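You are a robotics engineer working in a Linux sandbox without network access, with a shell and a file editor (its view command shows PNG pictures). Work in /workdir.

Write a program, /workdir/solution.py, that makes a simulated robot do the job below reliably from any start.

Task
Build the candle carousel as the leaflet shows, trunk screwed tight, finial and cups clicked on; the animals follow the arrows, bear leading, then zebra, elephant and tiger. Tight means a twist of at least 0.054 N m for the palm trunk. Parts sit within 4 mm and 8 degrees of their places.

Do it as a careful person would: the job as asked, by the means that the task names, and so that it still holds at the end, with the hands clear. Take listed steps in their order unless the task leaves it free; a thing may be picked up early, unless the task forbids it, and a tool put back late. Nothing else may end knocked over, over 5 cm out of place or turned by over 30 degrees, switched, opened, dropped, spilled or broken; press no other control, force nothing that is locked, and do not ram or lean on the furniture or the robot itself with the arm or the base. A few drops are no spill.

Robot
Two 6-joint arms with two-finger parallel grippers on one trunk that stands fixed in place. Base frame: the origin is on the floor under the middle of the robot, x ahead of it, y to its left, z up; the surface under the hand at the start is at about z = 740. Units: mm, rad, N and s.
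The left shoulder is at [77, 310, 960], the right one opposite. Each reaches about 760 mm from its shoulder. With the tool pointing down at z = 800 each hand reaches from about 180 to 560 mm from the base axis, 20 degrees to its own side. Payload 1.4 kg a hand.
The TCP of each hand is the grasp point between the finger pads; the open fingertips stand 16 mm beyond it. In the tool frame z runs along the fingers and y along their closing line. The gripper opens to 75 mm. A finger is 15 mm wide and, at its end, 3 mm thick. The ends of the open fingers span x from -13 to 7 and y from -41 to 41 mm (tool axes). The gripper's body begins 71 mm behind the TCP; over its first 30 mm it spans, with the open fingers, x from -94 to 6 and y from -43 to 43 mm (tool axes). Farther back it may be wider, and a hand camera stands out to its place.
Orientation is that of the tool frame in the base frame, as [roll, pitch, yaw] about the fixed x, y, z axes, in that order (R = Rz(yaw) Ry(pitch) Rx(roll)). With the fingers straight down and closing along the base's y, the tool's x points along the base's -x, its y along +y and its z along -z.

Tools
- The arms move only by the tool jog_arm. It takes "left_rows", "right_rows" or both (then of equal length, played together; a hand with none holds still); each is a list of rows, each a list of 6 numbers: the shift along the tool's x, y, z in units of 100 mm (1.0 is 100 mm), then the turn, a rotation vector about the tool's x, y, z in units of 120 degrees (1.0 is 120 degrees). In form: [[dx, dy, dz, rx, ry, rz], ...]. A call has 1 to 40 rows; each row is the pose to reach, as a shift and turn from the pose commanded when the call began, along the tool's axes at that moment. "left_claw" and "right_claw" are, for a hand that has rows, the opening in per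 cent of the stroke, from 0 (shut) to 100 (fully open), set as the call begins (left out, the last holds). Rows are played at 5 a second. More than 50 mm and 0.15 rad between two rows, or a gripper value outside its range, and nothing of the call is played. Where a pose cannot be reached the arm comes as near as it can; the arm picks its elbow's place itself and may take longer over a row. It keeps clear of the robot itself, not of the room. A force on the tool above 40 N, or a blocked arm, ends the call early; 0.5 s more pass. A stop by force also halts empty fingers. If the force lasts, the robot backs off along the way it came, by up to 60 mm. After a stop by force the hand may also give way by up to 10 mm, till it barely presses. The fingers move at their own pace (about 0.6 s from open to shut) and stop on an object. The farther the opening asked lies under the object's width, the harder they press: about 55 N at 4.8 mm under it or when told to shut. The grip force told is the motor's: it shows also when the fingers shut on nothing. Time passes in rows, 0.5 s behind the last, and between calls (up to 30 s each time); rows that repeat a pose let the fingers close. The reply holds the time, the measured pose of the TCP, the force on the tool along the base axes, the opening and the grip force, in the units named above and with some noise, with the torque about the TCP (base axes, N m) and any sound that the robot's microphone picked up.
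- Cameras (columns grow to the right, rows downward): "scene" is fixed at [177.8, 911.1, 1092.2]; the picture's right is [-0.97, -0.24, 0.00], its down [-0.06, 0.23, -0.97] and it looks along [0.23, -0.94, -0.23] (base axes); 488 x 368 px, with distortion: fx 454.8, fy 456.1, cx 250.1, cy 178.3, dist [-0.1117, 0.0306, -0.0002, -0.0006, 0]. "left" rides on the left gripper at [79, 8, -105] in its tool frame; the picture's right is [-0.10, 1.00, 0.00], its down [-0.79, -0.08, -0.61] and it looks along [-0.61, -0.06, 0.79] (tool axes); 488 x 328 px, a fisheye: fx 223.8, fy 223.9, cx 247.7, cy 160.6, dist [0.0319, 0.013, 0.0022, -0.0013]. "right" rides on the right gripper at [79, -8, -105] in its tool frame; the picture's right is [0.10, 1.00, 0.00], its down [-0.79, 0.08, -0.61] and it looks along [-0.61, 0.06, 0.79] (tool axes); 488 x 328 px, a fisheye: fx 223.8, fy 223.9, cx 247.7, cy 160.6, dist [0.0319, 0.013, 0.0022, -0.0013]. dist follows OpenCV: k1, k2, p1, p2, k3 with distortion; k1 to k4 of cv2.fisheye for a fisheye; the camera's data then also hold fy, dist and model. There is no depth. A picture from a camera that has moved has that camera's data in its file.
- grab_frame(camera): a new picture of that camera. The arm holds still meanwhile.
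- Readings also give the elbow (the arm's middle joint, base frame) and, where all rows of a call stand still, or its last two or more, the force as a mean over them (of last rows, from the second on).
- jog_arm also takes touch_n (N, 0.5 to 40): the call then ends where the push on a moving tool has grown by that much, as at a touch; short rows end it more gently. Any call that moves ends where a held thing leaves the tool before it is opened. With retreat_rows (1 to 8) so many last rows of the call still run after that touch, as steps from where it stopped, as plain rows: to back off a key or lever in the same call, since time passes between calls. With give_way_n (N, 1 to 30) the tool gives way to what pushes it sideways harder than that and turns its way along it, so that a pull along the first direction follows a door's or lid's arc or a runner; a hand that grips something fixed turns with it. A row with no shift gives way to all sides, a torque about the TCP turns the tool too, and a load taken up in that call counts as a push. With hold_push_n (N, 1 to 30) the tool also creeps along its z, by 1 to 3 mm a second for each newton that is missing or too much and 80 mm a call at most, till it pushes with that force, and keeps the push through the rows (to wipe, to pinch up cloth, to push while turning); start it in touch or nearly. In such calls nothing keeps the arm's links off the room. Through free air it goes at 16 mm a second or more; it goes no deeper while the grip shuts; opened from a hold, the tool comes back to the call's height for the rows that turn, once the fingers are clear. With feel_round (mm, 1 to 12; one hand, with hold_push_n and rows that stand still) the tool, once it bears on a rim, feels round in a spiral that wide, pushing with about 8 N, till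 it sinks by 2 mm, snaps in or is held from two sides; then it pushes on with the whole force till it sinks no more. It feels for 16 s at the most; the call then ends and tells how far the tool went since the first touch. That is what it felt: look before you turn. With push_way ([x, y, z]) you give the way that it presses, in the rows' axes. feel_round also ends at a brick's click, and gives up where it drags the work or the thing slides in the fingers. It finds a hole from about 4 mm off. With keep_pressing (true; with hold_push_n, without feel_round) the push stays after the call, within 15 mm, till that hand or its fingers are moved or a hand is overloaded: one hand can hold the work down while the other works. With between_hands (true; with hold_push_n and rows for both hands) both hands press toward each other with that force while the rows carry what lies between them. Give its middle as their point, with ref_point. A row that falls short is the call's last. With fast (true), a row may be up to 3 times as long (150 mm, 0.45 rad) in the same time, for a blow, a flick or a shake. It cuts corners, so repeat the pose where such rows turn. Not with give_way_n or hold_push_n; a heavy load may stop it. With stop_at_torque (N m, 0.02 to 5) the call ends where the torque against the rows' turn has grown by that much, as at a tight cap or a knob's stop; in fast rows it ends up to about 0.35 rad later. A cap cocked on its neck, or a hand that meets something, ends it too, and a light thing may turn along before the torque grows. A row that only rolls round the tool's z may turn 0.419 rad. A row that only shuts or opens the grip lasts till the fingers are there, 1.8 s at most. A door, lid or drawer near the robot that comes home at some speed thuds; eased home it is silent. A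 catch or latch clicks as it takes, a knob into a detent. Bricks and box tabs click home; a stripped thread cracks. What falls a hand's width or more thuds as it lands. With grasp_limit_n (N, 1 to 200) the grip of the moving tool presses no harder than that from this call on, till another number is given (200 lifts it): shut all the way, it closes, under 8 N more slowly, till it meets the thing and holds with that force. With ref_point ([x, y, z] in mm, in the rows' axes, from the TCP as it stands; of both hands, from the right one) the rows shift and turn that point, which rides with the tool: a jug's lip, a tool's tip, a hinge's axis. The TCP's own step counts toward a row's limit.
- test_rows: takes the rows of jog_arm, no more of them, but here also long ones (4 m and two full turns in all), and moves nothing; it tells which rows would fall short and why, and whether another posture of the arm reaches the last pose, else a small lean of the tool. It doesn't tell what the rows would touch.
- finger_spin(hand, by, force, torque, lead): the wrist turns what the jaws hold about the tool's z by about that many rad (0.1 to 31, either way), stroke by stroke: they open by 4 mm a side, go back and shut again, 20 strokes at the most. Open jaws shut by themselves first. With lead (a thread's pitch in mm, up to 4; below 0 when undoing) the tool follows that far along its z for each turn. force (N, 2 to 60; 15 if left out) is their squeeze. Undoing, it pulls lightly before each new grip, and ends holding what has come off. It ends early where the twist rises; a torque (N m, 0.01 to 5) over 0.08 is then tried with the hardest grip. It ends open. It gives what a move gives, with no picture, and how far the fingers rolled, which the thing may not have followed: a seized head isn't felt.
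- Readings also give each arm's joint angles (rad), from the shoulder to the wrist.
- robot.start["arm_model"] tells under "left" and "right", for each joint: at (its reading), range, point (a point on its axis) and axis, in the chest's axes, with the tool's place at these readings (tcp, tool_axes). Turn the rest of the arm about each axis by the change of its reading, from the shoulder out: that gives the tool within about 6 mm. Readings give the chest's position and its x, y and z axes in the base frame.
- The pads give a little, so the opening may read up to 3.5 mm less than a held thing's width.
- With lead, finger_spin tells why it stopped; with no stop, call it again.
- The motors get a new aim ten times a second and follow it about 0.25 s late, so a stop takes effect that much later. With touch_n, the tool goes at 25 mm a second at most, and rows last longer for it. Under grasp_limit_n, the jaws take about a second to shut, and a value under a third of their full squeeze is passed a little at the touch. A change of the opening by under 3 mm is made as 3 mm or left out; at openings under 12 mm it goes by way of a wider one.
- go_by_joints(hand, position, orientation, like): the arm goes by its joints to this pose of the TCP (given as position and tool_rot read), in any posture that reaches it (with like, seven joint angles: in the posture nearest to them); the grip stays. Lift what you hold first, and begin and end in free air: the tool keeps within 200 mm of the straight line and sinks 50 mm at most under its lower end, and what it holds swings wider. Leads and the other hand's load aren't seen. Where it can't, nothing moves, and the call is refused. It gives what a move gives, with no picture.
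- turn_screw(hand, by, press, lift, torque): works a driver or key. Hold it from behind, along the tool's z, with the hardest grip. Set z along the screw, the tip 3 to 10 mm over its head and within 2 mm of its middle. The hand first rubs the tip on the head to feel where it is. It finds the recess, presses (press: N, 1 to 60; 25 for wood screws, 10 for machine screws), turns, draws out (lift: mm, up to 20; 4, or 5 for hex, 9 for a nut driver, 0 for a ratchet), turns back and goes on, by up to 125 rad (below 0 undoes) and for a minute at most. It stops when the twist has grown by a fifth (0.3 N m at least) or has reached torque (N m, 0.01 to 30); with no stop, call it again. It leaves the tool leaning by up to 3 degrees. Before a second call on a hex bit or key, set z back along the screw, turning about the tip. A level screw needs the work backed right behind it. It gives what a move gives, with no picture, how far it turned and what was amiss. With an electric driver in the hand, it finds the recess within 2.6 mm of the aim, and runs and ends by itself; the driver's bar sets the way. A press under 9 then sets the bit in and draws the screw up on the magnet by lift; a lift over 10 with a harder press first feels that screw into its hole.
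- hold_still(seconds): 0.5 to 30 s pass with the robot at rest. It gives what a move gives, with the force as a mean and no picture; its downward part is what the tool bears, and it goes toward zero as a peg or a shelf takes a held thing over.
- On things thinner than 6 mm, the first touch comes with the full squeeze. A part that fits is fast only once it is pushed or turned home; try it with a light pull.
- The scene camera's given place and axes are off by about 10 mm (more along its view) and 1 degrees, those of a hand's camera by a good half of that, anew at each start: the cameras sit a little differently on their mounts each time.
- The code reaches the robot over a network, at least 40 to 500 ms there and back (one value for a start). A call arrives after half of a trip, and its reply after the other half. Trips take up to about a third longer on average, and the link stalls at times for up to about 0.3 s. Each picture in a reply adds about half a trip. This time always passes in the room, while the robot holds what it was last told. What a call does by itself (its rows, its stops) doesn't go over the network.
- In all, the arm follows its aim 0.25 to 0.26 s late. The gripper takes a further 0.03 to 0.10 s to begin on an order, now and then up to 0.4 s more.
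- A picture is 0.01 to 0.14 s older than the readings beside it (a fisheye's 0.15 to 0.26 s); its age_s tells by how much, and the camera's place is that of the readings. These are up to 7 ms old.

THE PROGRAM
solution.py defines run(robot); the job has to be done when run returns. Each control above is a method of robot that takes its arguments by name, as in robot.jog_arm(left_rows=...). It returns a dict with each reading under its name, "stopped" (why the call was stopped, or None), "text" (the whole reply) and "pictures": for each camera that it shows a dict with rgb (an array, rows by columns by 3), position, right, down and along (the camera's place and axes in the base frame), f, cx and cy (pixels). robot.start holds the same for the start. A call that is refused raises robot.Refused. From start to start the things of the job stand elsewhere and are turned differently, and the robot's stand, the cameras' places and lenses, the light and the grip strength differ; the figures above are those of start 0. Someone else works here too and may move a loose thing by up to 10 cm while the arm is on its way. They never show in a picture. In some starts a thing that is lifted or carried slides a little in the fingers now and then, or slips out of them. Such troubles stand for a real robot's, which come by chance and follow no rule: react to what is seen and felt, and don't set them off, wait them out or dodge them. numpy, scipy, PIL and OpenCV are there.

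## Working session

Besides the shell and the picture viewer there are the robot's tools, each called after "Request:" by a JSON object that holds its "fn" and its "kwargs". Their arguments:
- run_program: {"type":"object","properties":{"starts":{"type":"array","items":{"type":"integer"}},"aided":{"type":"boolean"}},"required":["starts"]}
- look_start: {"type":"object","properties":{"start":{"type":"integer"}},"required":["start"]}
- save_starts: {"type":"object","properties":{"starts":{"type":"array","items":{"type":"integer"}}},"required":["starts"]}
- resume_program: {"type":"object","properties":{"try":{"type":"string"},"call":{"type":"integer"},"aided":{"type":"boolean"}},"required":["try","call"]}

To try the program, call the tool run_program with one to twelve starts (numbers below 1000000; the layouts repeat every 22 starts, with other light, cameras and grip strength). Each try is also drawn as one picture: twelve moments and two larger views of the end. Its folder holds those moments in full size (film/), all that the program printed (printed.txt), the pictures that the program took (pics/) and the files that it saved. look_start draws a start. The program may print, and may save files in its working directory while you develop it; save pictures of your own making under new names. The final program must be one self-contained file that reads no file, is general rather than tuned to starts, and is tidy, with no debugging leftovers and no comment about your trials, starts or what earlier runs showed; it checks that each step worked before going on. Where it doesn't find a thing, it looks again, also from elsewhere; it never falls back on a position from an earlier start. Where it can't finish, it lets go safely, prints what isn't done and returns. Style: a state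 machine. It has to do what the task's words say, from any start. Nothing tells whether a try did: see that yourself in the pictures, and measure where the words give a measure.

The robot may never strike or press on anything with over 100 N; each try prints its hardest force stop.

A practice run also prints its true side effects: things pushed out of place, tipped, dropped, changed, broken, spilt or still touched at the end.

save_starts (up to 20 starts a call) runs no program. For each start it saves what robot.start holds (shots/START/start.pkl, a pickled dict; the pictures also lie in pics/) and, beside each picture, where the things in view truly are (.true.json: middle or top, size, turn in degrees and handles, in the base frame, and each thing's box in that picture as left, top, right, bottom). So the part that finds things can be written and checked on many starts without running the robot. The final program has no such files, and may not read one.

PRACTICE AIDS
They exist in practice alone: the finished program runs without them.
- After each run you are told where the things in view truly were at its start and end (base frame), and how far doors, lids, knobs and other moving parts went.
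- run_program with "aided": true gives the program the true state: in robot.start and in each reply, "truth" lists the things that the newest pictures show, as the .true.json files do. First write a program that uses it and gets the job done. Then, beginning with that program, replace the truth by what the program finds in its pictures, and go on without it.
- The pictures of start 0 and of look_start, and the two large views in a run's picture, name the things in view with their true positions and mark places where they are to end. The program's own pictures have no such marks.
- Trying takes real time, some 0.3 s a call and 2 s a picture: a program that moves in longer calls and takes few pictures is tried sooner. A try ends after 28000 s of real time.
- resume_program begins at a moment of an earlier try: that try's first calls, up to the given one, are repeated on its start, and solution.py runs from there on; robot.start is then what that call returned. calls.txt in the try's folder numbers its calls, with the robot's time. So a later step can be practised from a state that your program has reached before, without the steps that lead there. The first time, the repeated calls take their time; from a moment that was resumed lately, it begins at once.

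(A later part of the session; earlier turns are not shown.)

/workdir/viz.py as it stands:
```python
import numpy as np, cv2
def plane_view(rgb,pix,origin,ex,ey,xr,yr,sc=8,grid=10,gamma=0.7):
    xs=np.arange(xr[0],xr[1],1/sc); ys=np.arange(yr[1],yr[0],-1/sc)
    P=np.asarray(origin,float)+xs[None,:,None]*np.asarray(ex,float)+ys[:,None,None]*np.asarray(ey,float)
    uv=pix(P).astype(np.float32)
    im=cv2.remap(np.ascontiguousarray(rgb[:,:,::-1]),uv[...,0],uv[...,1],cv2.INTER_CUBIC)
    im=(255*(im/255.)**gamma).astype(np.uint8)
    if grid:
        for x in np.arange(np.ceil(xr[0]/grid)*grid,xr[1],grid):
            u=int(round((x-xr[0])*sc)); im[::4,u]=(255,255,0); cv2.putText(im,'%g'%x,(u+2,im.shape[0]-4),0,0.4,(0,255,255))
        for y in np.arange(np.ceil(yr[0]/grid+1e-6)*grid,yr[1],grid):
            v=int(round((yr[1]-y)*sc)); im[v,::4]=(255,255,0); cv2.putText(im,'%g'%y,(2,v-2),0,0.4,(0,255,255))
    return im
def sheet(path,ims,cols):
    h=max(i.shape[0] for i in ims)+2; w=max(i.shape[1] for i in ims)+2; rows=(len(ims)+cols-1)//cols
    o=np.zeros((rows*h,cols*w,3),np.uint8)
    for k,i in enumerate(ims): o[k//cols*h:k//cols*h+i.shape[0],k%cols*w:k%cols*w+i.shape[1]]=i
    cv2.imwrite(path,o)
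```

```bash
cd /workdir; cat runs/048_start73/log.txt | cut -c1-190
```

```text
0 t0 cpu0 SURVEY 
  62 found base [459.  -80.2 738.3] [0. 0. 1.] 0.76 0.93
  62 found rack [493.2  84.4 737.9] [-0. -0.  1.] 0.79 0.81
  62 found turntable [ 569.7 -299.1  739. ] [-0.  0.  1.] 0.79 0.94
  62 found fan [ 421.9 -350.7  736.9] [ 0. -0.  1.] 0.80 0.67
  62 found crown [ 289.  -157.9  740.3] [ 0. -0.  1.] 0.70 0.49
  62 found trunk [597.   59.5 748.4] [-0. -0.  1.] 0.77 0.63
  62 found candle [541.  109.5 747.7] [-0.  0.  1.] 0.77 0.73
  62 found candle [490.8 109.6 747.7] [-0.  0.  1.] 0.76 0.71
  62 found candle [440.6 109.7 747.5] [ 0. -0.  1.] 0.71 0.70
  62 found candle [391.  109.3 747.5] [-0.  0.  1.] 0.73 0.67
  62 found bear [302.9  38.4 739.8] [-0.  0.  1.] 0.66 0.68
  62 found zebra [ 383.7 -234.7  740.3] [-0. -0.  1.] 0.59 0.51
  62 found elephant [288.6 164.8 740.4] [0. 0. 1.] 0.69 0.66
  62 found tiger [ 293.3 -366.   740.3] [-0.  0.  1.] 0.62 0.55
  62 found collar [ 603.4 -173.8  739.5] [-0. -0.  1.] 0.65 0.80
  62 found finial [592.  -46.5 748.7] [ 1.  -0.2  0.1] 0.70 0.89
  62 found cup [308.6 -63.7 739.7] [-0. -0.  1.] 0.69 0.90
  62 found cup [575.7 188.  739.4] [-0. -0.  1.] 0.71 0.86
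  62 found cup [498.6 185.  739.5] [-0.  0.  1.] 0.72 0.84
  62 found cup [391.6  60.2 747.6] [0. 0. 1.] 0.68 0.87
64 t102 cpu29 PLAN collar
  64 plan collar [ 603.8 -173.8  739.8] 2.97 start 1.95 right 0/35 [ 6.7  0.  18.4] -> [459.2 -80.1 758. ]
64 t102 cpu29 PICK collar
  71 sight collar [ 607.3 -172.2  737.3] moved [ 3.5  1.6 -2.6] [-1.  -4.3 -0. ] 0.84 0.83
!! 71 pick: no room for the right hand at the collar
71 t110 cpu30 RECOVER collar
72 t111 cpu30 PLAN collar
  72 plan collar [ 607.3 -172.2  737.3] 5.44 start 3.90 right 0/50 [10.7  0.  18.7] -> [459.2 -80.1 758. ]
72 t111 cpu30 PICK collar
  78 sight collar [ 606.9 -170.6  737.7] moved [-0.5  1.6  0.4] [1.2 3.3 0. ] 0.79 0.83
  83 gripped collar [-0.   0.2  0.5] 17.30 [ 1.6 -0.8  1. ] 20/50
  85 in hand 17.30 [ 0.9  0.4 -0.4] [-0.2  4.3  0.3] 0.85
85 t124 cpu31 INSERT collar
  91 sight base [457.9 -79.4 739.8] moved [-1.3  0.7 -0.2] [ 0.   0.  -0.4] 0.60 0.85
  91 in hand 17.30 [-0.   0.2 -0. ] [-0.2  0.1  0.3] 0.86
  97 peck collar 31/54 [0. 0. 0.] [0.3 1.2 3.5] to [ 4.9  1.4 -5.3] [1.  1.1 0.5] IN
  98 lowered to 3.49 [-0.6  0.   2.1]
100 t139 cpu31 VERIFY collar
  106 sight base [458.  -79.7 739.9] moved [ 0.1 -0.3 -0.1] [0.  0.  0.2] 0.56 0.83
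  106 on seat collar [ 1.9  0.8 -0.9] [ 1.3 -3.   0. ] 0.80 evidence 110.54
106 t144 cpu32 PLAN turntable
  106 plan turntable [ 570.  -299.2  740. ] 1.40 start 0.99 right 0/25 [10.6  0.  29.7] -> [458.  -79.7 774. ]
106 t144 cpu32 PICK turntable
  113 sight turntable [ 570.1 -298.3  740. ] moved [ 0.   0.8 -0. ] [ 0. -0.  0.] 0.73 0.86
  116 gripped turntable [-0.1  0.5 -0.2] 18.70 [-0.2 -0.2 -0.5] -1/25
  118 in hand 18.70 [-0.3  0.5 -0.3] [-0.5  0.1  0.1] 0.78
118 t156 cpu33 INSERT turntable
  124 sight base [459.7 -78.5 740.2] moved [1.7 1.2 0.2] [0.  0.  0.1] 0.53 0.64
  124 in hand 18.70 [-0.   0.1 -0. ] [0.1 0.1 0.1] 0.68
  127 peck turntable 54/25 [0. 0. 0.] [ 0.  -0.3  2.3] to [ 1.   0.4 -0. ] [-0.4 -0.3  7. ] MISS
  134 sight base [459.2 -79.2 740. ] moved [-0.6 -0.7 -0. ] [ 0.   0.  -0.2] 0.60 0.65
  134 in hand 18.70 [ 0.4 -0.  -0.1] [ 0.2  1.  -0.2] 0.66
  140 peck turntable 53/26 [0. 0. 0.] [0.6 0.1 2.4] to [1.3 0.4 0.4] [-1.4 -1.4  5.6] MISS
  147 sight base [458.9 -79.  740. ] moved [-0.3  0.2 -0. ] [ 0.   0.  -0.2] 0.63 0.65
  147 in hand 18.70 [ 0.   0.1 -0. ] [-0.1  0.2 -0. ] 0.64
  150 peck turntable 53/26 [1. 0. 0.] [-0.1 -0.4  2.8] to [ -1.7  -1.9 -12.2] [-0.1  0.5 -0.5] IN
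  151 lowered to 0.14 [-3.  -1.   1.3]
153 t190 cpu34 VERIFY turntable
  159 sight base [458.5 -79.1 739.9] moved [-0.5 -0.1 -0.1] [-0.   0.   0.1] 0.66 0.43
  159 on seat turntable [-0.2 -0.6  0.3] [ 0.3 -0.1  0. ] 0.74 evidence 709.26
159 t195 cpu34 PLAN bear
  159 plan bear [302.9  38.5 740. ] 13.44 start 0.73 left 180/25 [10.1  0.  28.8] -> [468.4 -44.5 778. ]
161 t199 cpu35 PICK bear
  168 sight bear [303.3  36.4 739.8] moved [ 0.4 -2.1 -0.3] [-0.   0.  -1.2] 0.64 0.70
  173 gripped bear [-0.3 -0.3  0.5] 11.60 [0. 0. 0.] -96/25
  175 in hand 11.60 [-1.  -0.   0.2] [ 1.  -1.4  0.6] 0.68
175 t214 cpu35 INSERT bear
  181 sight turntable [458.4 -80.6 774.2] moved [-0.  -1.6  0.2] [-0.  -0.  -0.1] 0.82 0.80
  181 in hand 11.20 [-0.4  0.   0.1] [ 0.2 -0.5 -0. ] 0.65
  185 peck bear -15/23 [0. 0. 0.] [-0.1 -0.5  3.2] to [-0.4 -0.2 -2.4] [0.  0.3 4.1] MISS
  192 sight turntable [458.1 -80.8 774.5] moved [-0.3 -0.2  0.5] [ 0.  -0.  -0.2] 0.83 0.81
  192 in hand 11.20 [ 0.3  0.4 -0. ] [-0.6  0.6  0.8] 0.64
  198 peck bear -14/23 [0. 0. 0.] [ 0.8 -0.4  3.7] to [ 0.5  0.1 -8.5] [ 0.1 -0.1  1.4] IN
200 t239 cpu36 VERIFY bear
  206 sight turntable [458.5 -80.5 774.7] moved [0.4 0.3 0.6] [-0.  -0.   0.8] 0.82 0.72
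  206 on seat bear [ 0.4 -0.5  0.3] [-0.2 -0.6  0.7] 0.61 evidence 357.09
206 t244 cpu36 PLAN zebra
  206 plan zebra [ 383.6 -234.9  740.2] 1.08 start 0.40 right 0/14 [ 6.2  0.  30.2] -> [493.2 -90.1 778. ]
208 t248 cpu36 PICK zebra
  214 sight zebra [ 383.4 -234.1  740.4] moved [-0.2  0.7  0.3] [ 0. -0. -0.] 0.63 0.11
!! 214 pick: the zebra is not where it was
214 t254 cpu37 RECOVER zebra
215 t255 cpu37 SEARCH 
  224 sight fan [ 420.7 -349.8  739. ] moved [ 0.3  0.1 -0.7] [0. 0. 0.] 0.76 0.60
  224 sight crown [ 288.5 -156.6  739.7] moved [-0.3  1.5 -0.3] [-0.  0.  0.] 0.62 0.49
  224 found zebra [ 383.7 -234.   740.2] [-0.  0.  1.] 0.62 0.37
224 t266 cpu38 PLAN zebra
  224 plan zebra [ 383.7 -234.   740.2] 1.08 start 0.40 right 0/14 [ 6.2  0.  30.2] -> [493.2 -90.1 778. ]
224 t266 cpu38 PICK zebra
  231 sight zebra [ 383.8 -234.   740.3] moved [ 0.1 -0.1  0.1] [ 0.  0. -0.] 0.61 0.09
!! 231 pick: the zebra is not where it was
231 t274 cpu38 RECOVER zebra
232 t275 cpu38 SEARCH 
  241 sight fan [ 420.4 -349.7  739.1] moved [-0.   0.2 -0.6] [0. 0. 0.] 0.76 0.62
  241 sight crown [ 288.2 -156.8  739.9] moved [-0.6  1.4 -0.1] [-0.  0. -0.] 0.61 0.49
  241 found zebra [ 383.4 -234.   740.2] [-0. -0.  1.] 0.62 0.36
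241 t286 cpu39 PLAN zebra
  241 plan zebra [ 383.4 -234.   740.2] 1.08 start 0.40 right 0/14 [ 6.2  0.  30.2] -> [493.2 -90.1 778. ]
241 t286 cpu39 PICK zebra
  248 sight zebra [ 383.7 -234.1  740.3] moved [ 0.3 -0.1  0.1] [ 0.  -0.   0.2] 0.61 0.09
!! 248 pick: the zebra is not where it was
248 t293 cpu40 RECOVER zebra
249 t294 cpu40 SEARCH 
  258 sight fan [ 420.7 -349.7  739. ] moved [ 0.3  0.2 -0.7] [0. 0. 0.] 0.76 0.60
  258 sight crown [ 288.2 -156.8  739.7] moved [-0.6  1.4 -0.2] [0. 0. 0.] 0.64 0.49
  258 found zebra [ 383.4 -233.9  740.2] [-0.  0.  1.] 0.62 0.37
258 t305 cpu41 PLAN zebra
  258 plan zebra [ 383.4 -233.9  740.2] 1.08 start 0.40 right 0/14 [ 6.2  0.  30.2] -> [493.2 -90.1 778. ]
258 t305 cpu41 PICK zebra
  265 sight zebra [ 383.6 -234.2  740.3] moved [ 0.2 -0.3  0.1] [ 0.  -0.  -0.1] 0.59 0.18
  271 gripped zebra [-1.2 -1.6 -0.2] 11.60 [-0.3 -0.3  0.3] 4/14
  273 in hand 11.60 [-0.2 -0.   0.1] [0.7 0.4 0.2] 0.64
273 t320 cpu41 INSERT zebra
  279 sight turntable [458.4 -79.8 774.5] moved [-0.2  0.6  0.5] [ 0.  -0.   0.4] 0.68 0.50
  279 in hand 11.60 [-0.3  0.   0. ] [ 0.2 -0.2  0.2] 0.63
  285 peck zebra 75/15 [0. 0. 0.] [-0.1  0.2  2.6] to [ 0.5  0.4 -7.1] [0.5 0.7 2.1] IN
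287 t335 cpu42 VERIFY zebra
  293 sight turntable [458.4 -80.  774.6] moved [ 0.  -0.1  0.5] [ 0.  -0.   1.4] 0.73 0.44
  293 on seat zebra [ 0.  -0.1  0.9] [ 0.5 -0.6  0.5] 0.61 evidence 345.94
293 t340 cpu42 PLAN elephant
  293 plan elephant [288.5 165.  740.3] 1.06 start 0.48 right 0/20 [ 8.2  0.  29.6] -> [ 449.8 -114.9  778. ]
293 t340 cpu42 PICK elephant
  300 sight elephant [289.7 167.8 740.8] moved [1.2 2.8 0.5] [ 0.   0.  -0.4] 0.65 0.64
  304 gripped elephant [-0.6 -0.2 -0.8] 11.60 [0.4 0.  0.5] 45/19
  306 in hand 11.60 [-0.6  0.1 -1.2] [ 0.4  0.7 -0. ] 0.72
306 t352 cpu43 INSERT elephant
  312 sight turntable [459.  -79.6 774.5] moved [0.6 0.4 0.5] [ 0.  -0.  -0.2] 0.70 0.70
  312 in hand 11.60 [ 0.1 -0.  -0.4] [ 0.3  0.9 -0.1] 0.73
  317 peck elephant -13/21 [0. 0. 0.] [ 0.4 -0.3  3.2] to [ 0.6 -0.1 -7.8] [0.5 0.  1.6] IN
319 t366 cpu43 VERIFY elephant
  325 sight turntable [459.5 -79.3 774.6] moved [0.4 0.3 0.6] [ 0.  -0.  -0.1] 0.68 0.63
  325 on seat elephant [ 0.7 -0.4  0.9] [-0.4  0.1  0.8] 0.66 evidence 305.83
325 t371 cpu44 PLAN tiger
  325 plan tiger [ 293.1 -366.   740.1] 8.23 start 0.15 right 0/10 [ 4.2  0.  26.6] -> ('rest', array([ 360., -225.,  740.]))
325 t371 cpu44 PICK tiger
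  330 sight tiger [ 294.6 -366.   740.5] moved [ 1.5 -0.1  0.4] [-0.  -0.   0.6] 0.61 0.70
  336 gripped tiger [-0.1  0.4 -0.5] 11.60 [ 0.3 -0.1 -0.2] -28/10
  338 in hand 11.60 [0.4 0.3 0.1] [-0.1  0.2 -0.3] 0.67
338 t384 cpu45 SET_DOWN tiger
  340 in hand 11.60 [ 0.   0.4 -0.1] [-0.6 -0.2  0.9] 0.69
345 t392 cpu45 PLAN tiger
  345 plan tiger [ 360.5 -225.1  740. ] 1.61 start 0.24 left 0/40 [15.4  0.  21.4] -> [424.5 -70.5 778. ]
347 t395 cpu45 PICK tiger
  354 sight tiger [ 358.  -225.3  740.7] moved [-2.6 -0.2  0.7] [ 0.  -0.   0.3] 0.69 0.56
  360 gripped tiger [-0.7  0.9 -0.2] 11.20 [ 0.3  0.1 -0. ] -51/39
  362 in hand 11.20 [1.1 0.2 0.7] [1.1 0.3 0.9] 0.64
362 t412 cpu45 INSERT tiger
  368 sight turntable [459.5 -80.6 774.3] moved [ 0.1 -1.3  0.3] [0.  0.  0.2] 0.76 0.51
  368 in hand 11.20 [0.4 0.1 0.3] [ 0.3 -0.2  0.4] 0.71
  374 peck tiger -101/39 [0. 0. 0.] [ 0.7 -0.6  2.7] to [ 1.9 -1.5 -1.3] [-0.6  0.8  1.5] MISS
  381 sight turntable [459.7 -80.4 773.8] moved [ 0.1  0.2 -0.3] [ 0.  -0.  -0.1] 0.73 0.50
  381 in hand 11.20 [0.2 0.1 0.1] [0.1 0.  0.1] 0.71
  386 peck tiger -101/39 [0. 0. 0.] [ 0.1 -0.3  3.7] to [-0.6 -0.3 -2.1] [-1.7  0.8  1.7] MISS
  393 sight turntable [459.9 -80.7 774.3] moved [ 0.2 -0.3  0.3] [0.  0.  1.4] 0.76 0.47
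  393 in hand 11.20 [0.1 0.  0.1] [-0.1 -0.1 -0.2] 0.67
  398 peck tiger -100/39 [1. 0. 0.] [-0.1  0.1  3.1] to [ 1.7 -0.9 -1.2] [0.  0.3 3.2] MISS
  405 sight turntable [460.  -80.7 774. ] moved [ 0.1 -0.   0. ] [0.  0.  0.3] 0.79 0.52
  405 in hand 11.20 [ 0.1  0.1 -0. ] [-0.   0.1  0.3] 0.70
  411 peck tiger -100/39 [-1.   0.9  0. ] [ 0.2 -0.5  2.8] to [-0.1 -0.6 -8. ] [-1.3  0.3  1.2] IN
413 t462 cpu47 VERIFY tiger
  419 sight turntable [459.7 -81.  774.6] moved [-0.3 -0.3  0.6] [ 0.  -0.   0.8] 0.73 0.49
  419 on seat tiger [-0.1 -0.3  0.8] [-0.7  0.2  1. ] 0.73 evidence 377.15
419 t466 cpu47 PLAN trunk
  419 plan trunk [597.7  59.2 748.4] 0.48 start 0.27 left 0/45 [42.4  0.  45.4] -> [459.7 -81.  808. ]
419 t466 cpu51 PICK trunk
  426 sight trunk [599.8  58.9 748.7] moved [ 2.1 -0.4  0.3] [ 0. -0.  0.] 0.65 0.59
  429 gripped trunk [-0.1 -0.5 -0.4] 16.70 [ 0.   0.  -0.5] -19/45
  431 in hand 16.70 [-0.4  0.2 -0.6] [0.1 0.4 0. ] 0.74
431 t484 cpu52 INSERT trunk
  437 sight turntable [458.9 -80.3 774. ] moved [-0.8  0.7  0. ] [-0.  -0.   0.2] 0.72 0.46
  437 in hand 16.70 [ 5.   0.8 -2.8] [-0.3  7.1  0.7] 0.83
  443 sight turntable [458.1 -80.9 774. ] moved [-0.8 -0.6  0. ] [ 0.  -0.   0.7] 0.67 0.39
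  443 in hand 16.70 [-0.   0.   0.1] [ 0.1 -0.   0. ] 0.84
  449 peck trunk -40/52 [0. 0. 0.] [-0.6 -1.2  1.6] to [ 0.8  0.2 -4.5] [-1.5  0.4  2.5] IN
  450 lowered to 3.07 [-0.6  1.3  1.7]
452 t503 cpu52 VERIFY trunk
  458 sight turntable [458.4 -80.2 774.2] moved [0.3 0.7 0.2] [-0.  -0.  -5.4] 0.65 0.21
  458 on seat trunk [0.1 0.2 5.2] [ 0.4  0.  -0. ] 0.69 evidence 365.93
458 t509 cpu53 SCREW trunk
  458 strokes right 84/40 [38.6  0.  53. ] 11 1.79
  467 sight trunk [459.1 -78.1 812.6] moved [0.7 2.1 4.6] [ 0.9 -0.3  0. ] 0.65 0.40
  473 gripped trunk [ 0.  -1.  -1.4] 16.70 [ 0.3 -0.8  0.6] 84/39
  474 turntable turned 2.00 2.29
  478 turntable turned -2.00 2.29
  481 turntable turned 2.00 2.21
  485 turntable turned 0.00 2.10
  487 turntable turned -2.00 2.12
  491 turntable turned 0.00 2.20
  493 turntable turned 0.00 1.93
  497 turntable turned -2.00 2.29
  499 turntable turned 0.00 2.20
  503 turntable turned -6.00 2.02
  506 turntable turned 2.00 2.39
  510 turntable turned -2.00 2.11
  513 turntable turned -6.00 2.18
  517 turntable turned 2.00 2.08
  519 turntable turned 0.00 2.18
  523 turntable turned 2.00 2.38
  525 turntable turned -6.00 2.01
  529 turntable turned 2.00 2.19
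  532 turntable turned 2.00 2.20
  536 turntable turned -6.00 2.00
  538 turntable turned -2.00 2.09
  542 turntable turned 0.00 2.10
  544 turntable turned -2.00 2.18
  548 turntable turned 0.00 2.00
  551 turntable turned -2.00 1.63
  555 turntable turned -4.00 1.81
  557 turntable turned 0.00 1.80
  561 turntable turned -88.00 1.14
  563 turntable turned 2.00 1.13
  567 turntable turned -96.00 1.19
567 t707 cpu55 VERIFY trunk
  573 sight turntable [458.4 -80.1 774.1] moved [-0.7 -2.   0.1] [-0.  -0.   2.4] 0.65 0.32
  573 on seat trunk [ 0.2 -0.9 -0.4] [-0.4 -0.2 -0. ] 0.63 evidence 391.61
573 t713 cpu55 PLAN crown
  573 plan crown [ 288.8 -158.1  740. ] 3.46 start 2.03 right 0/25 [ 9.5  0.  28.2] -> [458.4 -80.1 878. ]
573 t713 cpu55 PICK crown
  579 sight crown [ 288.8 -157.8  739.3] moved [ 0.   0.4 -0.6] [ 0.  0. -0.] 0.60 0.48
  582 gripped crown [-0.4 -0.6  0.1] 13.90 [0.4 0.6 0.2] 50/24
  584 in hand 13.90 [-1.7  0.5  3.6] [-0.2  6.4  0.1] 0.66
584 t724 cpu56 INSERT crown
  590 sight trunk [459.  -79.2 808.1] moved [0.6 0.9 0.1] [0.6 0.4 0. ] 0.69 0.48
  590 in hand 13.60 [-0.2  0.2  0.1] [ 0.1 -0.5 -0.2] 0.66
  593 peck crown 26/30 [0. 0. 0.] [ 0.4 -0.2  3. ] to [ 4.3  1.  -3.2] [-0.6 -0.3  3.6] MISS
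  600 sight trunk [458.6 -79.3 808. ] moved [-0.4 -0.1 -0. ] [0.5 0.4 0. ] 0.68 0.48
  600 in hand 13.60 [-0.   0.1  0. ] [ 0.1 -0.  -0.2] 0.70
  606 peck crown 26/30 [0. 0. 0.] [ 0.4 -0.4  3.3] to [ 1.1  0.8 -8.8] [-0.6 -0.5 -0.3] IN
  607 lowered to -0.24 [ 0.6 -0.2  0.5]
609 t751 cpu56 VERIFY crown
  615 sight trunk [458.8 -79.6 807.6] moved [ 0.2 -0.3 -0.4] [0.3 0.1 0. ] 0.70 0.27
  615 on seat crown [ 0.1  0.3 -0.4] [ 0.1 -0.  -0. ] 0.60 evidence 81.56
615 t756 cpu57 PLAN fan
  615 plan fan [ 420.4 -349.9  739.7] 3.11 start 1.66 right 0/25 [11.6  0.  32.8] -> [458.8 -79.6 900. ]
615 t756 cpu57 PICK fan
  622 sight fan [ 421.  -350.   738.8] moved [ 0.6 -0.1 -0.9] [-0. -0. -0.] 0.74 0.61
  628 gripped fan [ 1.9 -1.   1.6] 19.00 [0.5 0.3 0.1] -10/25
  630 in hand 19.00 [ 1.7  0.3 -0.3] [-0.2  3.4  0.1] 0.77
630 t770 cpu57 INSERT fan
  636 sight trunk [459.  -79.3 808. ] moved [ 0.2  0.3 -0. ] [ 0. -0.  0.] 0.85 0.27
  636 in hand 19.00 [0.3 0.1 0. ] [-0.1  0.6  0.1] 0.82
  639 peck fan 26/29 [0. 0. 0.] [-0.4  0.1  3.6] to [-0.2  0.1 -9.7] [ 1.6 -0.2  0.8] IN
  640 lowered to 3.34 [-1.2 -0.2  0.4]
642 t784 cpu57 VERIFY fan
  648 sight trunk [458.3 -80.  807.7] moved [-0.7 -0.7 -0.3] [ 0.4 -0.  -0. ] 0.66 0.04
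  648 on seat fan [ 0.5  0.2 -1.1] [-0.2 -0.3 -0. ] 0.74 evidence 110.12
648 t788 cpu58 PLAN finial
  648 fetch finial [592.5 -46.4 749. ] 6.48 start 2.54 left width 24.00 hold 2.77 -> [ 316.7 -206.7  749. ]
650 t794 cpu60 PICK finial
  655 sight finial [591.7 -46.5 748.9] moved [-0.8 -0.1 -0.1] [-0.4 -0.8  0. ] 0.81 0.89
  659 gripped finial [-0.2  0.1  0.2] 18.70 [ 0.4 -0.1 -0.7] -35/43
  661 in hand 18.70 [0.7 1.2 1.5] [ 1.8 -7.4  3.6] 0.66
661 t807 cpu60 SET_DOWN finial
  663 in hand 18.70 [ 0.6  0.9 -2.5] [1.3 5.9 2.2] 0.67
668 t821 cpu61 PLAN finial
  668 plan finial [ 316.6 -207.1  749. ] 3.15 start 1.90 right 0/59 [14.9  0.  18.8] -> [458.3 -80.  929. ]
670 t828 cpu61 PICK finial
  677 sight finial [ 315.9 -205.2  748.3] moved [-0.7  1.9 -0.7] [-0.6 -2.5 -8.5] 0.78 0.84
  682 gripped finial [ 0.3 -0.2 -0.4] 18.70 [1.  0.5 0.7] -22/-22
  684 in hand 18.70 [0.2 0.3 0.6] [-0.1 -1.2  0.1] 0.78
684 t840 cpu62 INSERT finial
  690 sight fan [460.3 -79.6 897.6] moved [ 2.   0.4 -2.4] [ 0. -0.  0.] 0.79 0.53
  690 in hand 18.70 [-0.2  0.1  0.3] [-0. -1. -0.] 0.70
  696 peck finial 26/57 [0. 0. 0.] [ 0.7 -0.2  3.7] to [4.8 3.7 2.7] [-0.9  0.1  3.8] MISS
  703 sight fan [460.1 -79.5 898.8] moved [-0.2  0.  -1.2] [ 0. -0.  0.] 0.64 0.53
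  703 in hand 18.70 [-0.2  0.1  0.3] [-0.  -0.9 -0. ] 0.68
  706 peck finial 26/56 [0. 0. 0.] [-0.5 -0.1  2.5] to [ 1.2  0.9 -5. ] [0.  0.2 0.9] IN
708 t866 cpu62 VERIFY finial
  714 sight fan [460.  -79.  899.4] moved [-0.1  0.5 -0.6] [ 0.  0. -0.] 0.72 0.50
  714 on seat finial [-1.1 -0.7  1.6] [ 0.  -0.1 -0. ] 0.59 evidence 191.46
714 t870 cpu63 CLICK finial
  714 grip plan finial 1.21 right 0/20 [ 5.3  0.  21.6]
  720 sight finial [458.7 -80.7 930.4] moved [-1.4 -1.7  1.3] [-0.  0.  0.] 0.60 0.91
  723 gripped finial [ 0.5 -0.   0.2] 18.70 [ 0.  -0.  -0.4] 26/19
  724 CALL jog_arm None snap []
  724 pushed 22.00 [ 0.5 -1.1 -0.8] [1.1 0.1 0.3] 1
724 t882 cpu63 VERIFY finial
  732 sight fan [460.7 -79.  900.3] moved [2.  1.7 0.3] [-0.  0.  0.] 0.68 0.46
  732 on seat finial [-0.8 -1.1 -0.7] [-0.5  0.1 -0. ] 0.62 evidence 178.16
732 t888 cpu63 PLAN cup
  732 plan cup [308.4 -64.1 739.9] 2.87 start 1.70 left 0/55 [21.3  0.  21.9] -> [404.1 -25.3 758. ]
734 t893 cpu65 PICK cup
  740 sight cup [308.2 -64.3 739.6] moved [-0.2 -0.2 -0.3] [0. 0. 0.] 0.74 0.86
  746 gripped cup [-0.1 -0.5  2.1] 15.60 [-0.1 -0.5  0.4] -60/55
  748 in hand 15.60 [-0.   0.7  0.7] [-0.3 -0.6  0.4] 0.79
748 t908 cpu65 INSERT cup
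  754 sight base [459.3 -80.7 739.8] moved [-1.4 -1.8 -0.2] [ 0.  -0.   0.2] 0.69 0.66
  754 in hand 15.60 [-0.1  0.1  0.1] [-0.  -0.5  0.1] 0.71
  760 peck cup -48/54 [0. 0. 0.] [-1.3 -0.7  2.2] to [ 0.2 -0.4 -8. ] [0.3 0.2 0.5] IN
762 t921 cpu66 VERIFY cup
  768 sight base [459.1 -80.8 739.5] moved [-0.1 -0.1 -0.5] [ 0.  -0.  -1.4] 0.68 0.60
  768 on seat cup [-1.2 -0.7  2.3] [0.2 0.5 0. ] 0.68 evidence 291.41
768 t926 cpu66 CLICK cup
  768 grip plan cup 3.59 right 0/-40 [-16.7   0.   26.9]
  777 sight cup [399.7 -27.  760.9] moved [-3.9 -0.9  2.9] [-0. -0. -0.] 0.61 0.84
  781 gripped cup [-0.   0.1 -0.4] 15.60 [0.8 0.7 0.1] 130/-40
  782 CALL jog_arm None snap []
  782 pushed 27.00 [-1.2  1.1 -1.7] [-0.1 -2.9  0.7] 1
782 t949 cpu67 VERIFY cup
  790 sight base [456.6 -79.9 739.7] moved [ 1.4  1.9 -0.3] [0.  0.  1.4] 0.60 0.52
  790 on seat cup [ 0.1 -0.1  2.8] [-0.3 -0.6 -0. ] 0.63 evidence 277.10
  799 sight base [458.7 -79.4 740. ] moved [2.1 0.4 0. ] [ 0.   0.  -0.2] 0.72 0.61
  799 on seat cup [-0.6  0.2  1. ] [ 0.6 -0.3 -0. ] 0.65 evidence 317.23
799 t970 cpu68 PLAN cup
  799 plan cup [391.5  59.6 748. ] 3.09 start 1.67 right 0/55 [21.3  0.  21.9] -> [ 405.2 -136.2  758. ]
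799 t970 cpu69 PICK cup
  804 sight cup [390.3  60.4 747.8] moved [-1.2  0.7 -0.2] [ 0. -0. -0.] 0.59 0.60
  807 gripped cup [-0.5 -0.2 -1.1] 16.70 [1.2 0.8 1. ] 50/54
  809 in hand 16.70 [ 0.1  0.  -0.4] [-0.   1.5 -0. ] 0.66
809 t982 cpu69 INSERT cup
  815 sight base [457.8 -79.5 739.4] moved [-0.9 -0.  -0.6] [0.  0.  0.3] 0.65 0.60
  815 in hand 16.70 [-0.3  0.   0.5] [ 0.  -1.6 -0. ] 0.58
  818 peck cup 41/54 [0. 0. 0.] [-0.1  0.3  2.1] to [ 1.9  1.4 -3.6] [-2.4 -2.8  5.2] MISS
  825 sight base [458.8 -79.5 739.5] moved [ 1.  -0.  -0.5] [-0.   0.  -0.1] 0.65 0.62
  825 in hand 16.70 [ 0.1  0.2 -0.4] [-0.2  0.4  0.3] 0.58
  828 peck cup 41/55 [0. 0. 0.] [-0.2  0.   2.4] to [ 1.9  0.1 -7.2] [-0.1 -0.2  1.1] IN
830 t1005 cpu70 VERIFY cup
  836 sight base [457.7 -80.1 739.2] moved [-1.1 -0.7 -0.8] [0.  0.  0.5] 0.61 0.56
  836 on seat cup [-0.5  0.4  1.9] [ 0.5  0.  -0. ] 0.58 evidence 295.31
836 t1009 cpu71 CLICK cup
  836 grip plan cup 3.24 right 0/-35 [-14.9   0.   28.3]
  842 sight cup [ 405.6 -138.8  765.3] moved [ 0.6 -1.2  7.3] [-0. -0.  0.] 0.68 0.47
  845 gripped cup [-0.1  0.5 -0.4] 16.70 [ 0.  -0.4  0.6] -57/-35
  846 CALL jog_arm None snap []
  846 pushed 27.00 [ 0.4 -1.4 -1.5] [-2.   1.3  0. ] 1
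846 t1025 cpu71 VERIFY cup
  854 sight base [459.7 -81.4 739.8] moved [ 1.3 -0.1 -0.2] [-0.   0.  -0.8] 0.65 0.37
  854 on seat cup [0.1 0.1 0.5] [-0.6 -0.9 -0. ] 0.63 evidence 276.28
854 t1031 cpu72 PLAN cup
  854 plan cup [499.1 185.1 739.9] 7.90 start 3.29 right 0/59 [24.  0. 24.] -> [ 516.4 -135.   758. ]
854 t1031 cpu73 PICK cup
  861 sight cup [500.3 187.4 740.4] moved [1.2 2.4 0.5] [0. 0. 0.] 0.61 0.70
  867 gripped cup [-0.7 -0.3 -2.4] 16.70 [-0.2 -0.3 -0.7] 10/59
  869 in hand 16.70 [-3.7  0.2  0. ] [-0.1 -7.2 -0.2] 0.67
869 t1050 cpu74 INSERT cup
!! 869 insert: no room for the right hand at the cup
869 t1050 cpu74 RECOVER cup
  872 in hand 16.70 [-0.1  0.1 -0. ] [-0.1 -0.2  0.1] 0.69
877 t1059 cpu74 PLAN cup
  877 plan cup [330.3 182.1 740. ] 6.78 start 3.77 right 0/-35 [-14.9   0.   28.3] -> [ 516.4 -135.   758. ]
877 t1059 cpu75 PICK cup
  884 sight cup [326.2 178.1 742.9] moved [-4.2 -4.   2.9] [3.3 3.  0. ] 0.65 0.05
!! 884 pick: the cup is not where it was
884 t1068 cpu75 RECOVER cup
885 t1069 cpu75 SEARCH 
  896 sight candle [442.7 107.3 748.2] moved [ 2.  -2.1  0.4] [-0. -0.  0.] 0.79 0.71
  896 sight candle [392.  107.7 748.4] moved [ 0.9 -1.4  0.5] [0. 0. 0.] 0.75 0.70
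  896 found cup [329.2 176.2 740.3] [-0.  0.  1.] 0.74 0.86
896 t1087 cpu77 PLAN cup
  896 plan cup [329.2 176.2 740.3] 6.42 start 3.41 right 0/-35 [-14.9   0.   28.3] -> [ 516.4 -135.   758. ]
898 t1092 cpu77 PICK cup
  904 sight cup [326.9 176.7 741. ] moved [-2.3  0.4  0.7] [ 0.  0. -0.] 0.58 0.00
!! 904 pick: the cup is not where it was
904 t1101 cpu78 RECOVER cup
905 t1102 cpu78 SEARCH 
  915 sight candle [442.6 107.3 748. ] moved [ 1.8 -2.2  0.1] [-0. -0. -0.] 0.78 0.73
  915 sight candle [391.9 107.4 748.2] moved [ 0.8 -1.7  0.4] [-0.  0.  0.] 0.76 0.72
  915 found cup [329.3 175.9 740.2] [ 0. -0.  1.] 0.69 0.83
915 t1118 cpu79 PLAN cup
  915 plan cup [329.3 175.9 740.2] 6.41 start 3.40 right 0/-35 [-14.9   0.   28.3] -> [ 516.4 -135.   758. ]
917 t1124 cpu80 PICK cup
  923 sight cup [326.  176.9 742.7] moved [-3.3  1.   2.5] [-0.4  4.3  0. ] 0.66 0.03
!! 923 pick: the cup is not where it was
923 t1132 cpu80 RECOVER cup
924 t1134 cpu80 SEARCH 
  934 sight candle [442.4 107.8 748.2] moved [ 1.6 -1.6  0.4] [-0. -0. -0.] 0.80 0.72
  934 sight candle [391.7 108.1 748.3] moved [ 0.6 -1.   0.4] [0. 0. 0.] 0.76 0.72
  934 found cup [329.1 176.3 740.4] [-0. -0.  1.] 0.74 0.85
934 t1150 cpu81 PLAN cup
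  934 plan cup [329.1 176.3 740.4] 6.43 start 3.42 right 0/-35 [-14.9   0.   28.3] -> [ 516.4 -135.   758. ]
936 t1155 cpu82 PICK cup
  942 sight cup [326.9 176.8 741. ] moved [-2.2  0.5  0.6] [ 0. -0. -0.] 0.56 0.04
!! 942 pick: the cup is not where it was
942 t1164 cpu82 RECOVER cup
943 t1165 cpu82 SEARCH 
  953 sight candle [442.2 107.8 748.2] moved [ 1.5 -1.6  0.3] [-0. -0. -0.] 0.80 0.73
  953 sight candle [391.5 108.3 748.2] moved [ 0.3 -0.7  0.3] [-0.  0.  0.] 0.75 0.71
  953 found cup [329.1 176.4 740.3] [-0. -0.  1.] 0.71 0.77
953 t1181 cpu83 PLAN cup
  953 plan cup [329.1 176.4 740.3] 6.43 start 3.42 right 0/-35 [-14.9   0.   28.3] -> [ 516.4 -135.   758. ]
955 t1186 cpu84 PICK cup
  961 sight cup [326.  177.4 743.1] moved [-3.1  1.   2.8] [ 3.3  2.8 -0. ] 0.64 0.03
!! 961 pick: the cup is not where it was
961 t1195 cpu84 RECOVER cup
962 t1196 cpu84 SEARCH 
  972 sight candle [442.8 107.2 748. ] moved [ 2.  -2.2  0.1] [ 0. -0. -0.] 0.80 0.71
  972 sight candle [391.8 107.5 748.1] moved [ 0.7 -1.5  0.3] [-0. -0.  0.] 0.76 0.73
  972 found cup [329.1 176.  740.2] [-0. -0.  1.] 0.73 0.83
972 t1212 cpu85 PLAN cup
  972 plan cup [329.1 176.  740.2] 6.42 start 3.40 right 0/-35 [-14.9   0.   28.3] -> [ 516.4 -135.   758. ]
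974 t1218 cpu86 PICK cup
  980 sight cup [327.1 176.7 740.8] moved [-2.   0.7  0.6] [0. 0. 0.] 0.59 0.04
!! 980 pick: the cup is not where it was
980 t1226 cpu86 RECOVER cup
981 t1228 cpu86 SEARCH 
  991 sight candle [442.6 107.5 748.2] moved [ 1.8 -2.   0.3] [-0. -0. -0.] 0.77 0.74
  991 sight candle [391.8 107.9 748.2] moved [ 0.7 -1.1  0.4] [-0.  0.  0.] 0.77 0.71
  991 found cup [329.2 176.1 740.3] [-0. -0.  1.] 0.71 0.83
991 t1244 cpu87 PLAN cup
  991 plan cup [329.2 176.1 740.3] 6.42 start 3.41 right 0/-35 [-14.9   0.   28.3] -> [ 516.4 -135.   758. ]
993 t1249 cpu88 PICK cup
  999 sight cup [326.6 177.7 743.3] moved [-2.6  1.6  3. ] [ 3.1  0.7 -0. ] 0.63 0.03
!! 999 pick: the cup is not where it was
999 t1257 cpu88 RECOVER cup
1000 t1259 cpu88 SEARCH 
  1010 sight candle [442.6 107.2 748.3] moved [ 1.9 -2.2  0.4] [-0. -0. -0.] 0.78 0.65
  1010 sight candle [391.9 107.4 748.4] moved [ 0.8 -1.6  0.5] [-0.  0.  0.] 0.76 0.70
  1010 found cup [329.1 175.9 740.3] [-0. -0.  1.] 0.71 0.81
1010 t1275 cpu89 PLAN cup
  1010 plan cup [329.1 175.9 740.3] 6.41 start 3.40 right 0/-35 [-14.9   0.   28.3] -> [ 516.4 -135.   758. ]
1012 t1280 cpu90 PICK cup
  1018 sight cup [327.1 176.3 740.9] moved [-2.   0.4  0.5] [ 0.  0. -0.] 0.58 0.00
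!! 1018 pick: the cup is not where it was
1018 t1289 cpu90 RECOVER cup
1019 t1290 cpu90 SEARCH 
  1029 sight candle [442.6 107.5 748.2] moved [ 1.8 -2.   0.3] [-0. -0. -0.] 0.79 0.73
  1029 sight candle [391.9 107.8 748.3] moved [ 0.8 -1.3  0.4] [-0.  0.  0.] 0.76 0.71
  1029 found cup [329.2 176.1 740.4] [-0. -0.  1.] 0.72 0.84
1029 t1306 cpu91 PLAN cup
  1029 plan cup [329.2 176.1 740.4] 6.42 start 3.41 right 0/-35 [-14.9   0.   28.3] -> [ 516.4 -135.   758. ]
1031 t1311 cpu92 PICK cup
  1037 sight cup [327.1 176.7 741.1] moved [-2.1  0.6  0.7] [0. 0. 0.] 0.58 0.02
!! 1037 pick: the cup is not where it was
1037 t1320 cpu92 RECOVER cup
1038 t1321 cpu92 SEARCH 
  1048 sight candle [442.4 107.7 748.2] moved [ 1.6 -1.7  0.3] [-0. -0. -0.] 0.79 0.67
  1048 sight candle [391.7 107.9 748.3] moved [ 0.6 -1.2  0.4] [-0.  0.  0.] 0.76 0.72
  1048 found cup [329.1 175.8 740.2] [-0. -0.  1.] 0.73 0.81
1048 t1337 cpu93 PLAN cup
  1048 plan cup [329.1 175.8 740.2] 6.41 start 3.39 right 0/-35 [-14.9   0.   28.3] -> [ 516.4 -135.   758. ]
1050 t1342 cpu94 PICK cup
  1056 sight cup [327.4 177.5 743.3] moved [-1.8  1.8  3.1] [ 3.1 -1.6  0. ] 0.66 0.03
!! 1056 pick: the cup is not where it was
1056 t1351 cpu94 RECOVER cup
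1057 t1352 cpu94 SEARCH 
  1067 sight candle [442.6 107.5 748.2] moved [ 1.9 -2.   0.3] [-0. -0. -0.] 0.78 0.75
  1067 sight candle [391.8 107.8 748.1] moved [ 0.7 -1.3  0.2] [-0.  0.  0.] 0.76 0.71
  1067 found cup [329.2 176.1 740.3] [-0. -0.  1.] 0.72 0.82
1067 t1368 cpu95 PLAN cup
  1067 plan cup [329.2 176.1 740.3] 6.42 start 3.41 right 0/-35 [-14.9   0.   28.3] -> [ 516.4 -135.   758. ]
1069 t1373 cpu95 PICK cup
  1075 sight cup [326.6 177.5 740.3] moved [-2.5  1.4  0.1] [0. 0. 0.] 0.56 0.01
!! 1075 pick: the cup is not where it was
1075 t1382 cpu95 FINISH cup
!! 1077 not done: cup, cup, candle, candle, candle, candle
  1077 END t1389 cpu96
```

```bash
cd /workdir; cat lib.py | head -80; cat src/b_cam.py; cat mk.sh
```

```text
import pickle,sys,numpy as np,cv2
exec(''.join(open('/workdir/src/'+f).read() for f in sorted(f for f in __import__('os').listdir('/workdir/src') if f.endswith('.py'))))
RACK_CANDLES = np.array([[x, 25.0, RACK_FLOOR] for x in (-102.5, -52.5, -2.5, 47.5)])
from viz import *
import json,glob
np.set_printoptions(precision=2,suppress=True,linewidth=190)
def load(run):
    d=pickle.load(open(f'/workdir/runs/{run}/shots.pkl','rb')); c=pickle.load(open(f'/workdir/runs/{run}/cal.pkl','rb'))
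    cals={}
    for s in SIDES:
        cals[s]=Calibration(s); v=c[s].get('values',np.zeros(15)); cals[s].values[:len(v)]=v
    lens={}
    for s in SIDES:
        j=json.load(open((sorted(glob.glob(f'/workdir/runs/{run}/pics/*_{s}.json'))+[f'/workdir/start0/pics/000_{s}.json'])[0]))
        j['rgb']=d[0]['rgb']; lens[s]=Lens(j)
    o=[]
    for x in d:
        sh=Shot(x['rgb'],lens[x['side']],cals[x['side']],x['joints'],x['width']); sh.slack=x['slack']; sh.locate(); sh.tag=x['tag']; sh.truth=x['truth']; o.append(sh)
    return o,cals

SC=np.r_[[1e3]*6,1,1,1,[1e3]*3,1,1,1,1e3,1e3]
def load_old(run):
    L=pickle.load(open('/workdir/runs/'+run+'/log.pkl','rb')); cal={s:Calibration(s) for s in SIDES}; shots=[]; play={s:0 for s in SIDES}; lastq={}
    for r in L:
        if 'cmd' in r:
            s=r['cmd'][0]; q0=(1 if s=='right' else -1)*r[s+'_joint angles'][0]; w=r[s+'_width']
            play[s]=np.clip(play[s]-(q0-lastq.get(s,q0)),-PLAY,PLAY); lastq[s]=q0
        elif r['tag'] in('cal','claw'):
            s=list(r['pictures'])[0]; p=r['pictures'][s]; q=joints_of_picture(s,p); q[0]+=play[s]
            shots.append(Shot(p['rgb'],Lens(p),cal[s],q,w)); shots[-1].truth=r.get('truth'); shots[-1].tag=r['tag']
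    return shots,cal

def overlay(s,things,half=None,px=380,others=(),dots=True):
    t=things[0]; half=half or norm(np.ptp(t.shape.box,axis=0))*0.55; p=t.middle(); sc=px/2/half
    d=unit(p-s.place); ex=unit(np.cross(d,UP)); ey=np.cross(ex,d)
    im=plane_view(s.rgb,s.pixels,p,ex,ey,(-half,half),(-half,half),sc,0)
    for t in things if dots else []:
        P,_=visible_edges(s,t,[o for o in list(things)+list(others) if o is not t]); v=P-s.place; Q=s.place+v*(norm(p-s.place)/(v@d))[:,None]-p
        for u,w in zip((Q@ex+half)*sc,(half-Q@ey)*sc): cv2.circle(im,(int(u*8),int(w*8)),6,(255,255,0),-1,cv2.LINE_AA,3)
    return im
def truth_things(T):
    o=[]
    for t in T:
        n=t['name'].split()[-1]; R=rot_z(np.radians(t['yaw'])); th=Thing(n,[0,0,0],R)
        c=th.shape.box.mean(0)
        if n in('bear','zebra','elephant','tiger'): x=th.shape.solids[1].outline[:,0]; c[0]=(x.min()+x.max())/2
        th.position=np.array(t['centre'])-R@c
        if not t['tilt']: th.position[2]=t['foot_top_z'][0]
        th.tilt=t['tilt']; o.append(th)
    C=sorted([t for t in o if t.name=='candle'],key=lambda t:t.position[0])
    if len(C)==4 and all(abs(t.position[2]-748)<1 for t in C):
        R=rot_z(bearing(C[3].position-C[0].position)); r=Thing('rack',np.mean([t.position for t in C],0)-R@RACK_CANDLES.mean(0),R); r.tilt=0; o.append(r)
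    return o
def all_truth(S):
    T={}
    for s in S:
        for t in s.truth or []: T[(t['name'],tuple(t['centre']))]=t
    return list(T.values())
def best_shots(S,t,n=6):
    p=t.middle(); o=[s for s in S if in_view(s,p[None])[0]]; o.sort(key=lambda s:norm(s.place-p)); return o[:n]
def load_cal(run,upto=None):
    import os
    f=f'/workdir/runs/{run}/d{upto}.pkl'; S,c=load(run); n=upto or sum(s.tag=='cal' for s in S)
    if os.path.exists(f):
        v,sl=pickle.load(open(f,'rb'))
        for s in SIDES: c[s].values=v[s]
        for s,x in zip(S,sl): s.slack=x
    else:
        for s in S: s.slack=np.zeros(6); s.locate()
        calibrate(S[:n],[c['right'],c['left']]); pickle.dump(({s:c[s].values for s in SIDES},[s.slack for s in S]),open(f,'wb'))
    for s in S: s.locate(); s.covered=hand_mask(s,3)
    return S,c
RUNS=[f'040_start{n}' for n in range(44,55)]+[f'041_start{n}' for n in range(55,66)]
def mosaic(S,z=750.,step=1.):
    xs=np.arange(900,120,-step); ys=np.arange(620,-620,-step); P=np.stack(np.broadcast_arrays(xs[:,None],ys[None],z),-1)
    best=np.zeros(P.shape[:2]); im=np.zeros(P.shape,np.uint8)
    for s in S:
        v=s.place-P; q=unit(v)[...,2]**4/norm(v)*in_view(s,P); m=q>best; best[m]=q[m]; im[m]=sample(s.rgb,s.pixels(P))[m]
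    im=np.ascontiguousarray(im[...,::-1])
    for x in range(200,900,100): im[int((900-x)/step),::6]=(255,255,0); cv2.putText(im,str(x),(2,int((900-x)/step)),0,.4,(0,255,255))

# ----------------------------------------------------------------- cameras

MOUNT = {"right": (np.array([79.25, -7.8, -104.8]), turn([-0.5336, -0.4841, 1.4153])),
         "left": (np.array([79.25, 7.8, -104.8]), turn([-0.4966, -0.5476, 1.6016]))}
SAG = np.array([0.0, 0.65, 0.3, 6.0, 20.0, 0.0]) * 1e-3   # rad per N m of holding torque
PLAY = 2.0e-3                                            # backlash of the first joint, rad


class Lens:
    """The fisheye model of a hand camera."""

    def __init__(self, picture):
        self.focal = np.array([picture["f"], picture["fy"]])
        self.centre = np.array([picture["cx"], picture["cy"]])
        self.terms = np.r_[np.asarray(picture["dist"])[::-1], 1.0]
        self.size = np.array(picture["rgb"].shape[1::-1])
        self.angles = np.linspace(0, 1.5, 1500)
        self.radii = self.angles * np.polyval(self.terms, self.angles ** 2)

    def pixels(self, points):
        r = np.maximum(np.hypot(points[..., 0], points[..., 1]), 1e-9)
        angle = np.minimum(np.arctan2(r, points[..., 2]), 1.5)
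        scale = angle * np.polyval(self.terms, angle * angle) / r
        return self.centre + self.focal * points[..., :2] * scale[..., None]

    def rays(self, pixels):
        flat = (pixels - self.centre) / self.focal
        r = np.maximum(norm(flat), 1e-9)
        angle = np.interp(r, self.radii, self.angles)
        return np.concatenate([flat * (np.sin(angle) / r)[..., None], np.cos(angle)[..., None]], -1)


class Calibration:
    """How one arm's joints, camera and shoulder truly sit, against what is read.

    Its values: six joint offsets, the camera's shift and twist on its mount, the TCP's
    error in the middle of the arm's range, and the tilt of the whole arm about that point.
    """

    SPREAD = np.r_[0.012, 0.008, 0.008, 0.045, 0.04, 0.025, [5.0] * 3, [0.008] * 3, [3.0] * 3, 0.005, 0.007]
    USUAL = np.r_[np.zeros(16), -0.006]

    def __init__(self, side):
        self.side, self.values, self.table_hue = side, self.USUAL.copy(), None
        self.middle = SHOULDER[side] + [260, 0, 0]
        self.lever = jacobian(side, inverse(side, self.middle, DOWN)[0])[:3]

    def stand(self):
        return self.values[12:15] - self.lever @ self.values[:6]

    def tilt(self):
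        return turn(np.r_[self.values[15:], 0.0])

    def true_joints(self, q):
        return q + self.values[:6] - SAG * holding_torques(self.side, q)

    def motor_joints(self, q):
        return q - self.values[:6] + SAG * holding_torques(self.side, q)

    def forward(self, true_joints):
        position, axes = forward(self.side, true_joints)
        return self.middle + (position + self.stand() - self.middle) @ self.tilt().T, self.tilt() @ axes

    def inverse(self, position, axes):
        return inverse(self.side, (position - self.middle) @ self.tilt() + self.middle - self.stand(), self.tilt().T @ axes)

    def mount(self):
        place, axes = MOUNT[self.side]
        return place + self.values[6:9], turn(self.values[9:12]) @ axes


class Shot:
    """A hand camera's picture and where the hand was when it was taken."""

    def __init__(self, rgb, lens, calibration, joints, width):
        self.rgb, self.lens, self.calibration, self.joints, self.width = rgb, lens, calibration, joints, width
        self.side = calibration.side
        self.slack, self.paints = np.zeros(6), None
        self.covered = hand_mask(self, 3)
        self.locate()

    def locate(self):
        self.true_joints = self.calibration.true_joints(self.joints) + self.slack
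        self.tcp, self.tool = self.calibration.forward(self.true_joints)
        place, axes = self.calibration.mount()
        self.place, self.axes = self.tcp + self.tool @ place, self.tool @ axes

    def pixels(self, points):
        return self.lens.pixels((points - self.place) @ self.axes)

    def rays(self, pixels):
        return self.lens.rays(pixels) @ self.axes.T

    def on_level(self, pixels, z):
        rays = self.rays(pixels)
        return self.place + rays * ((z - self.place[2]) / np.minimum(rays[..., 2], -1e-3))[..., None]


def joints_of_picture(side, picture):
    """The motor angles that go with a picture's camera place."""
    place, axes = MOUNT[side]
    tool = Rotation.from_matrix(np.array([picture["right"], picture["down"], picture["along"]]).T @ axes.T).as_matrix()
    return inverse(side, np.asarray(picture["position"]) - tool @ place, tool)[0]


# A finger in slices: z along the tool, its back's x, its thickness.  Its front lies at x = FINGER_FRONT.
FINGER = np.array([[15.0, -4, 2.5], [5, -13, 3.8], [-15, -30, 7], [-28, -43, 12.5], [-42, -61, 18], [-55, -88, 23], [-72, -94, 23]])
FINGER_FRONT = 7.0


def disc(radius):
    return cv2.getStructuringElement(cv2.MORPH_ELLIPSE, (2 * radius + 1,) * 2)


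def hand_mask(shot, margin):
    """The pixels that the picture's own hand, or the rim of the lens, covers."""
    place, axes = shot.calibration.mount()
    blocks = [[(x, y, z) for x in np.linspace(-94, 7, 4) for y in np.linspace(-45, 45, 7) for z in (-67, -100, -140)]]
    for side in (-1, 1):
        for pair in zip(FINGER, FINGER[1:]):
            blocks.append([(x, side * (shot.width / 2 + y), z) for z, back, thick in pair
                           for x, y in ((FINGER_FRONT, 0), (FINGER_FRONT, thick), (back, 0), (back, 3))])
    mask = np.zeros(shot.rgb.shape[:2], np.uint8)
    for block in blocks:
        outline = cv2.convexHull(shot.lens.pixels((np.array(block) - place) @ axes).astype(np.float32))
        cv2.fillConvexPoly(mask, np.round(outline * 16).astype(np.int32), 1, shift=4)
    rows, columns = np.ogrid[:mask.shape[0], :mask.shape[1]]
    mask |= np.hypot(columns - shot.lens.centre[0], rows - shot.lens.centre[1]) > 1.1 * shot.lens.focal[0]
    return cv2.dilate(mask, disc(margin)) > 0
#!/bin/bash
cd /workdir
if [ "$1" = final ]; then cat src/[a-w]_*.py | grep -v '^ *trace(' | grep -v '# DBG$' > solution.py; else cat src/[a-w]_*.py src/x_debug.py $2 > solution.py; fi
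python3 -m py_compile solution.py && echo built $(wc -l < solution.py)
```

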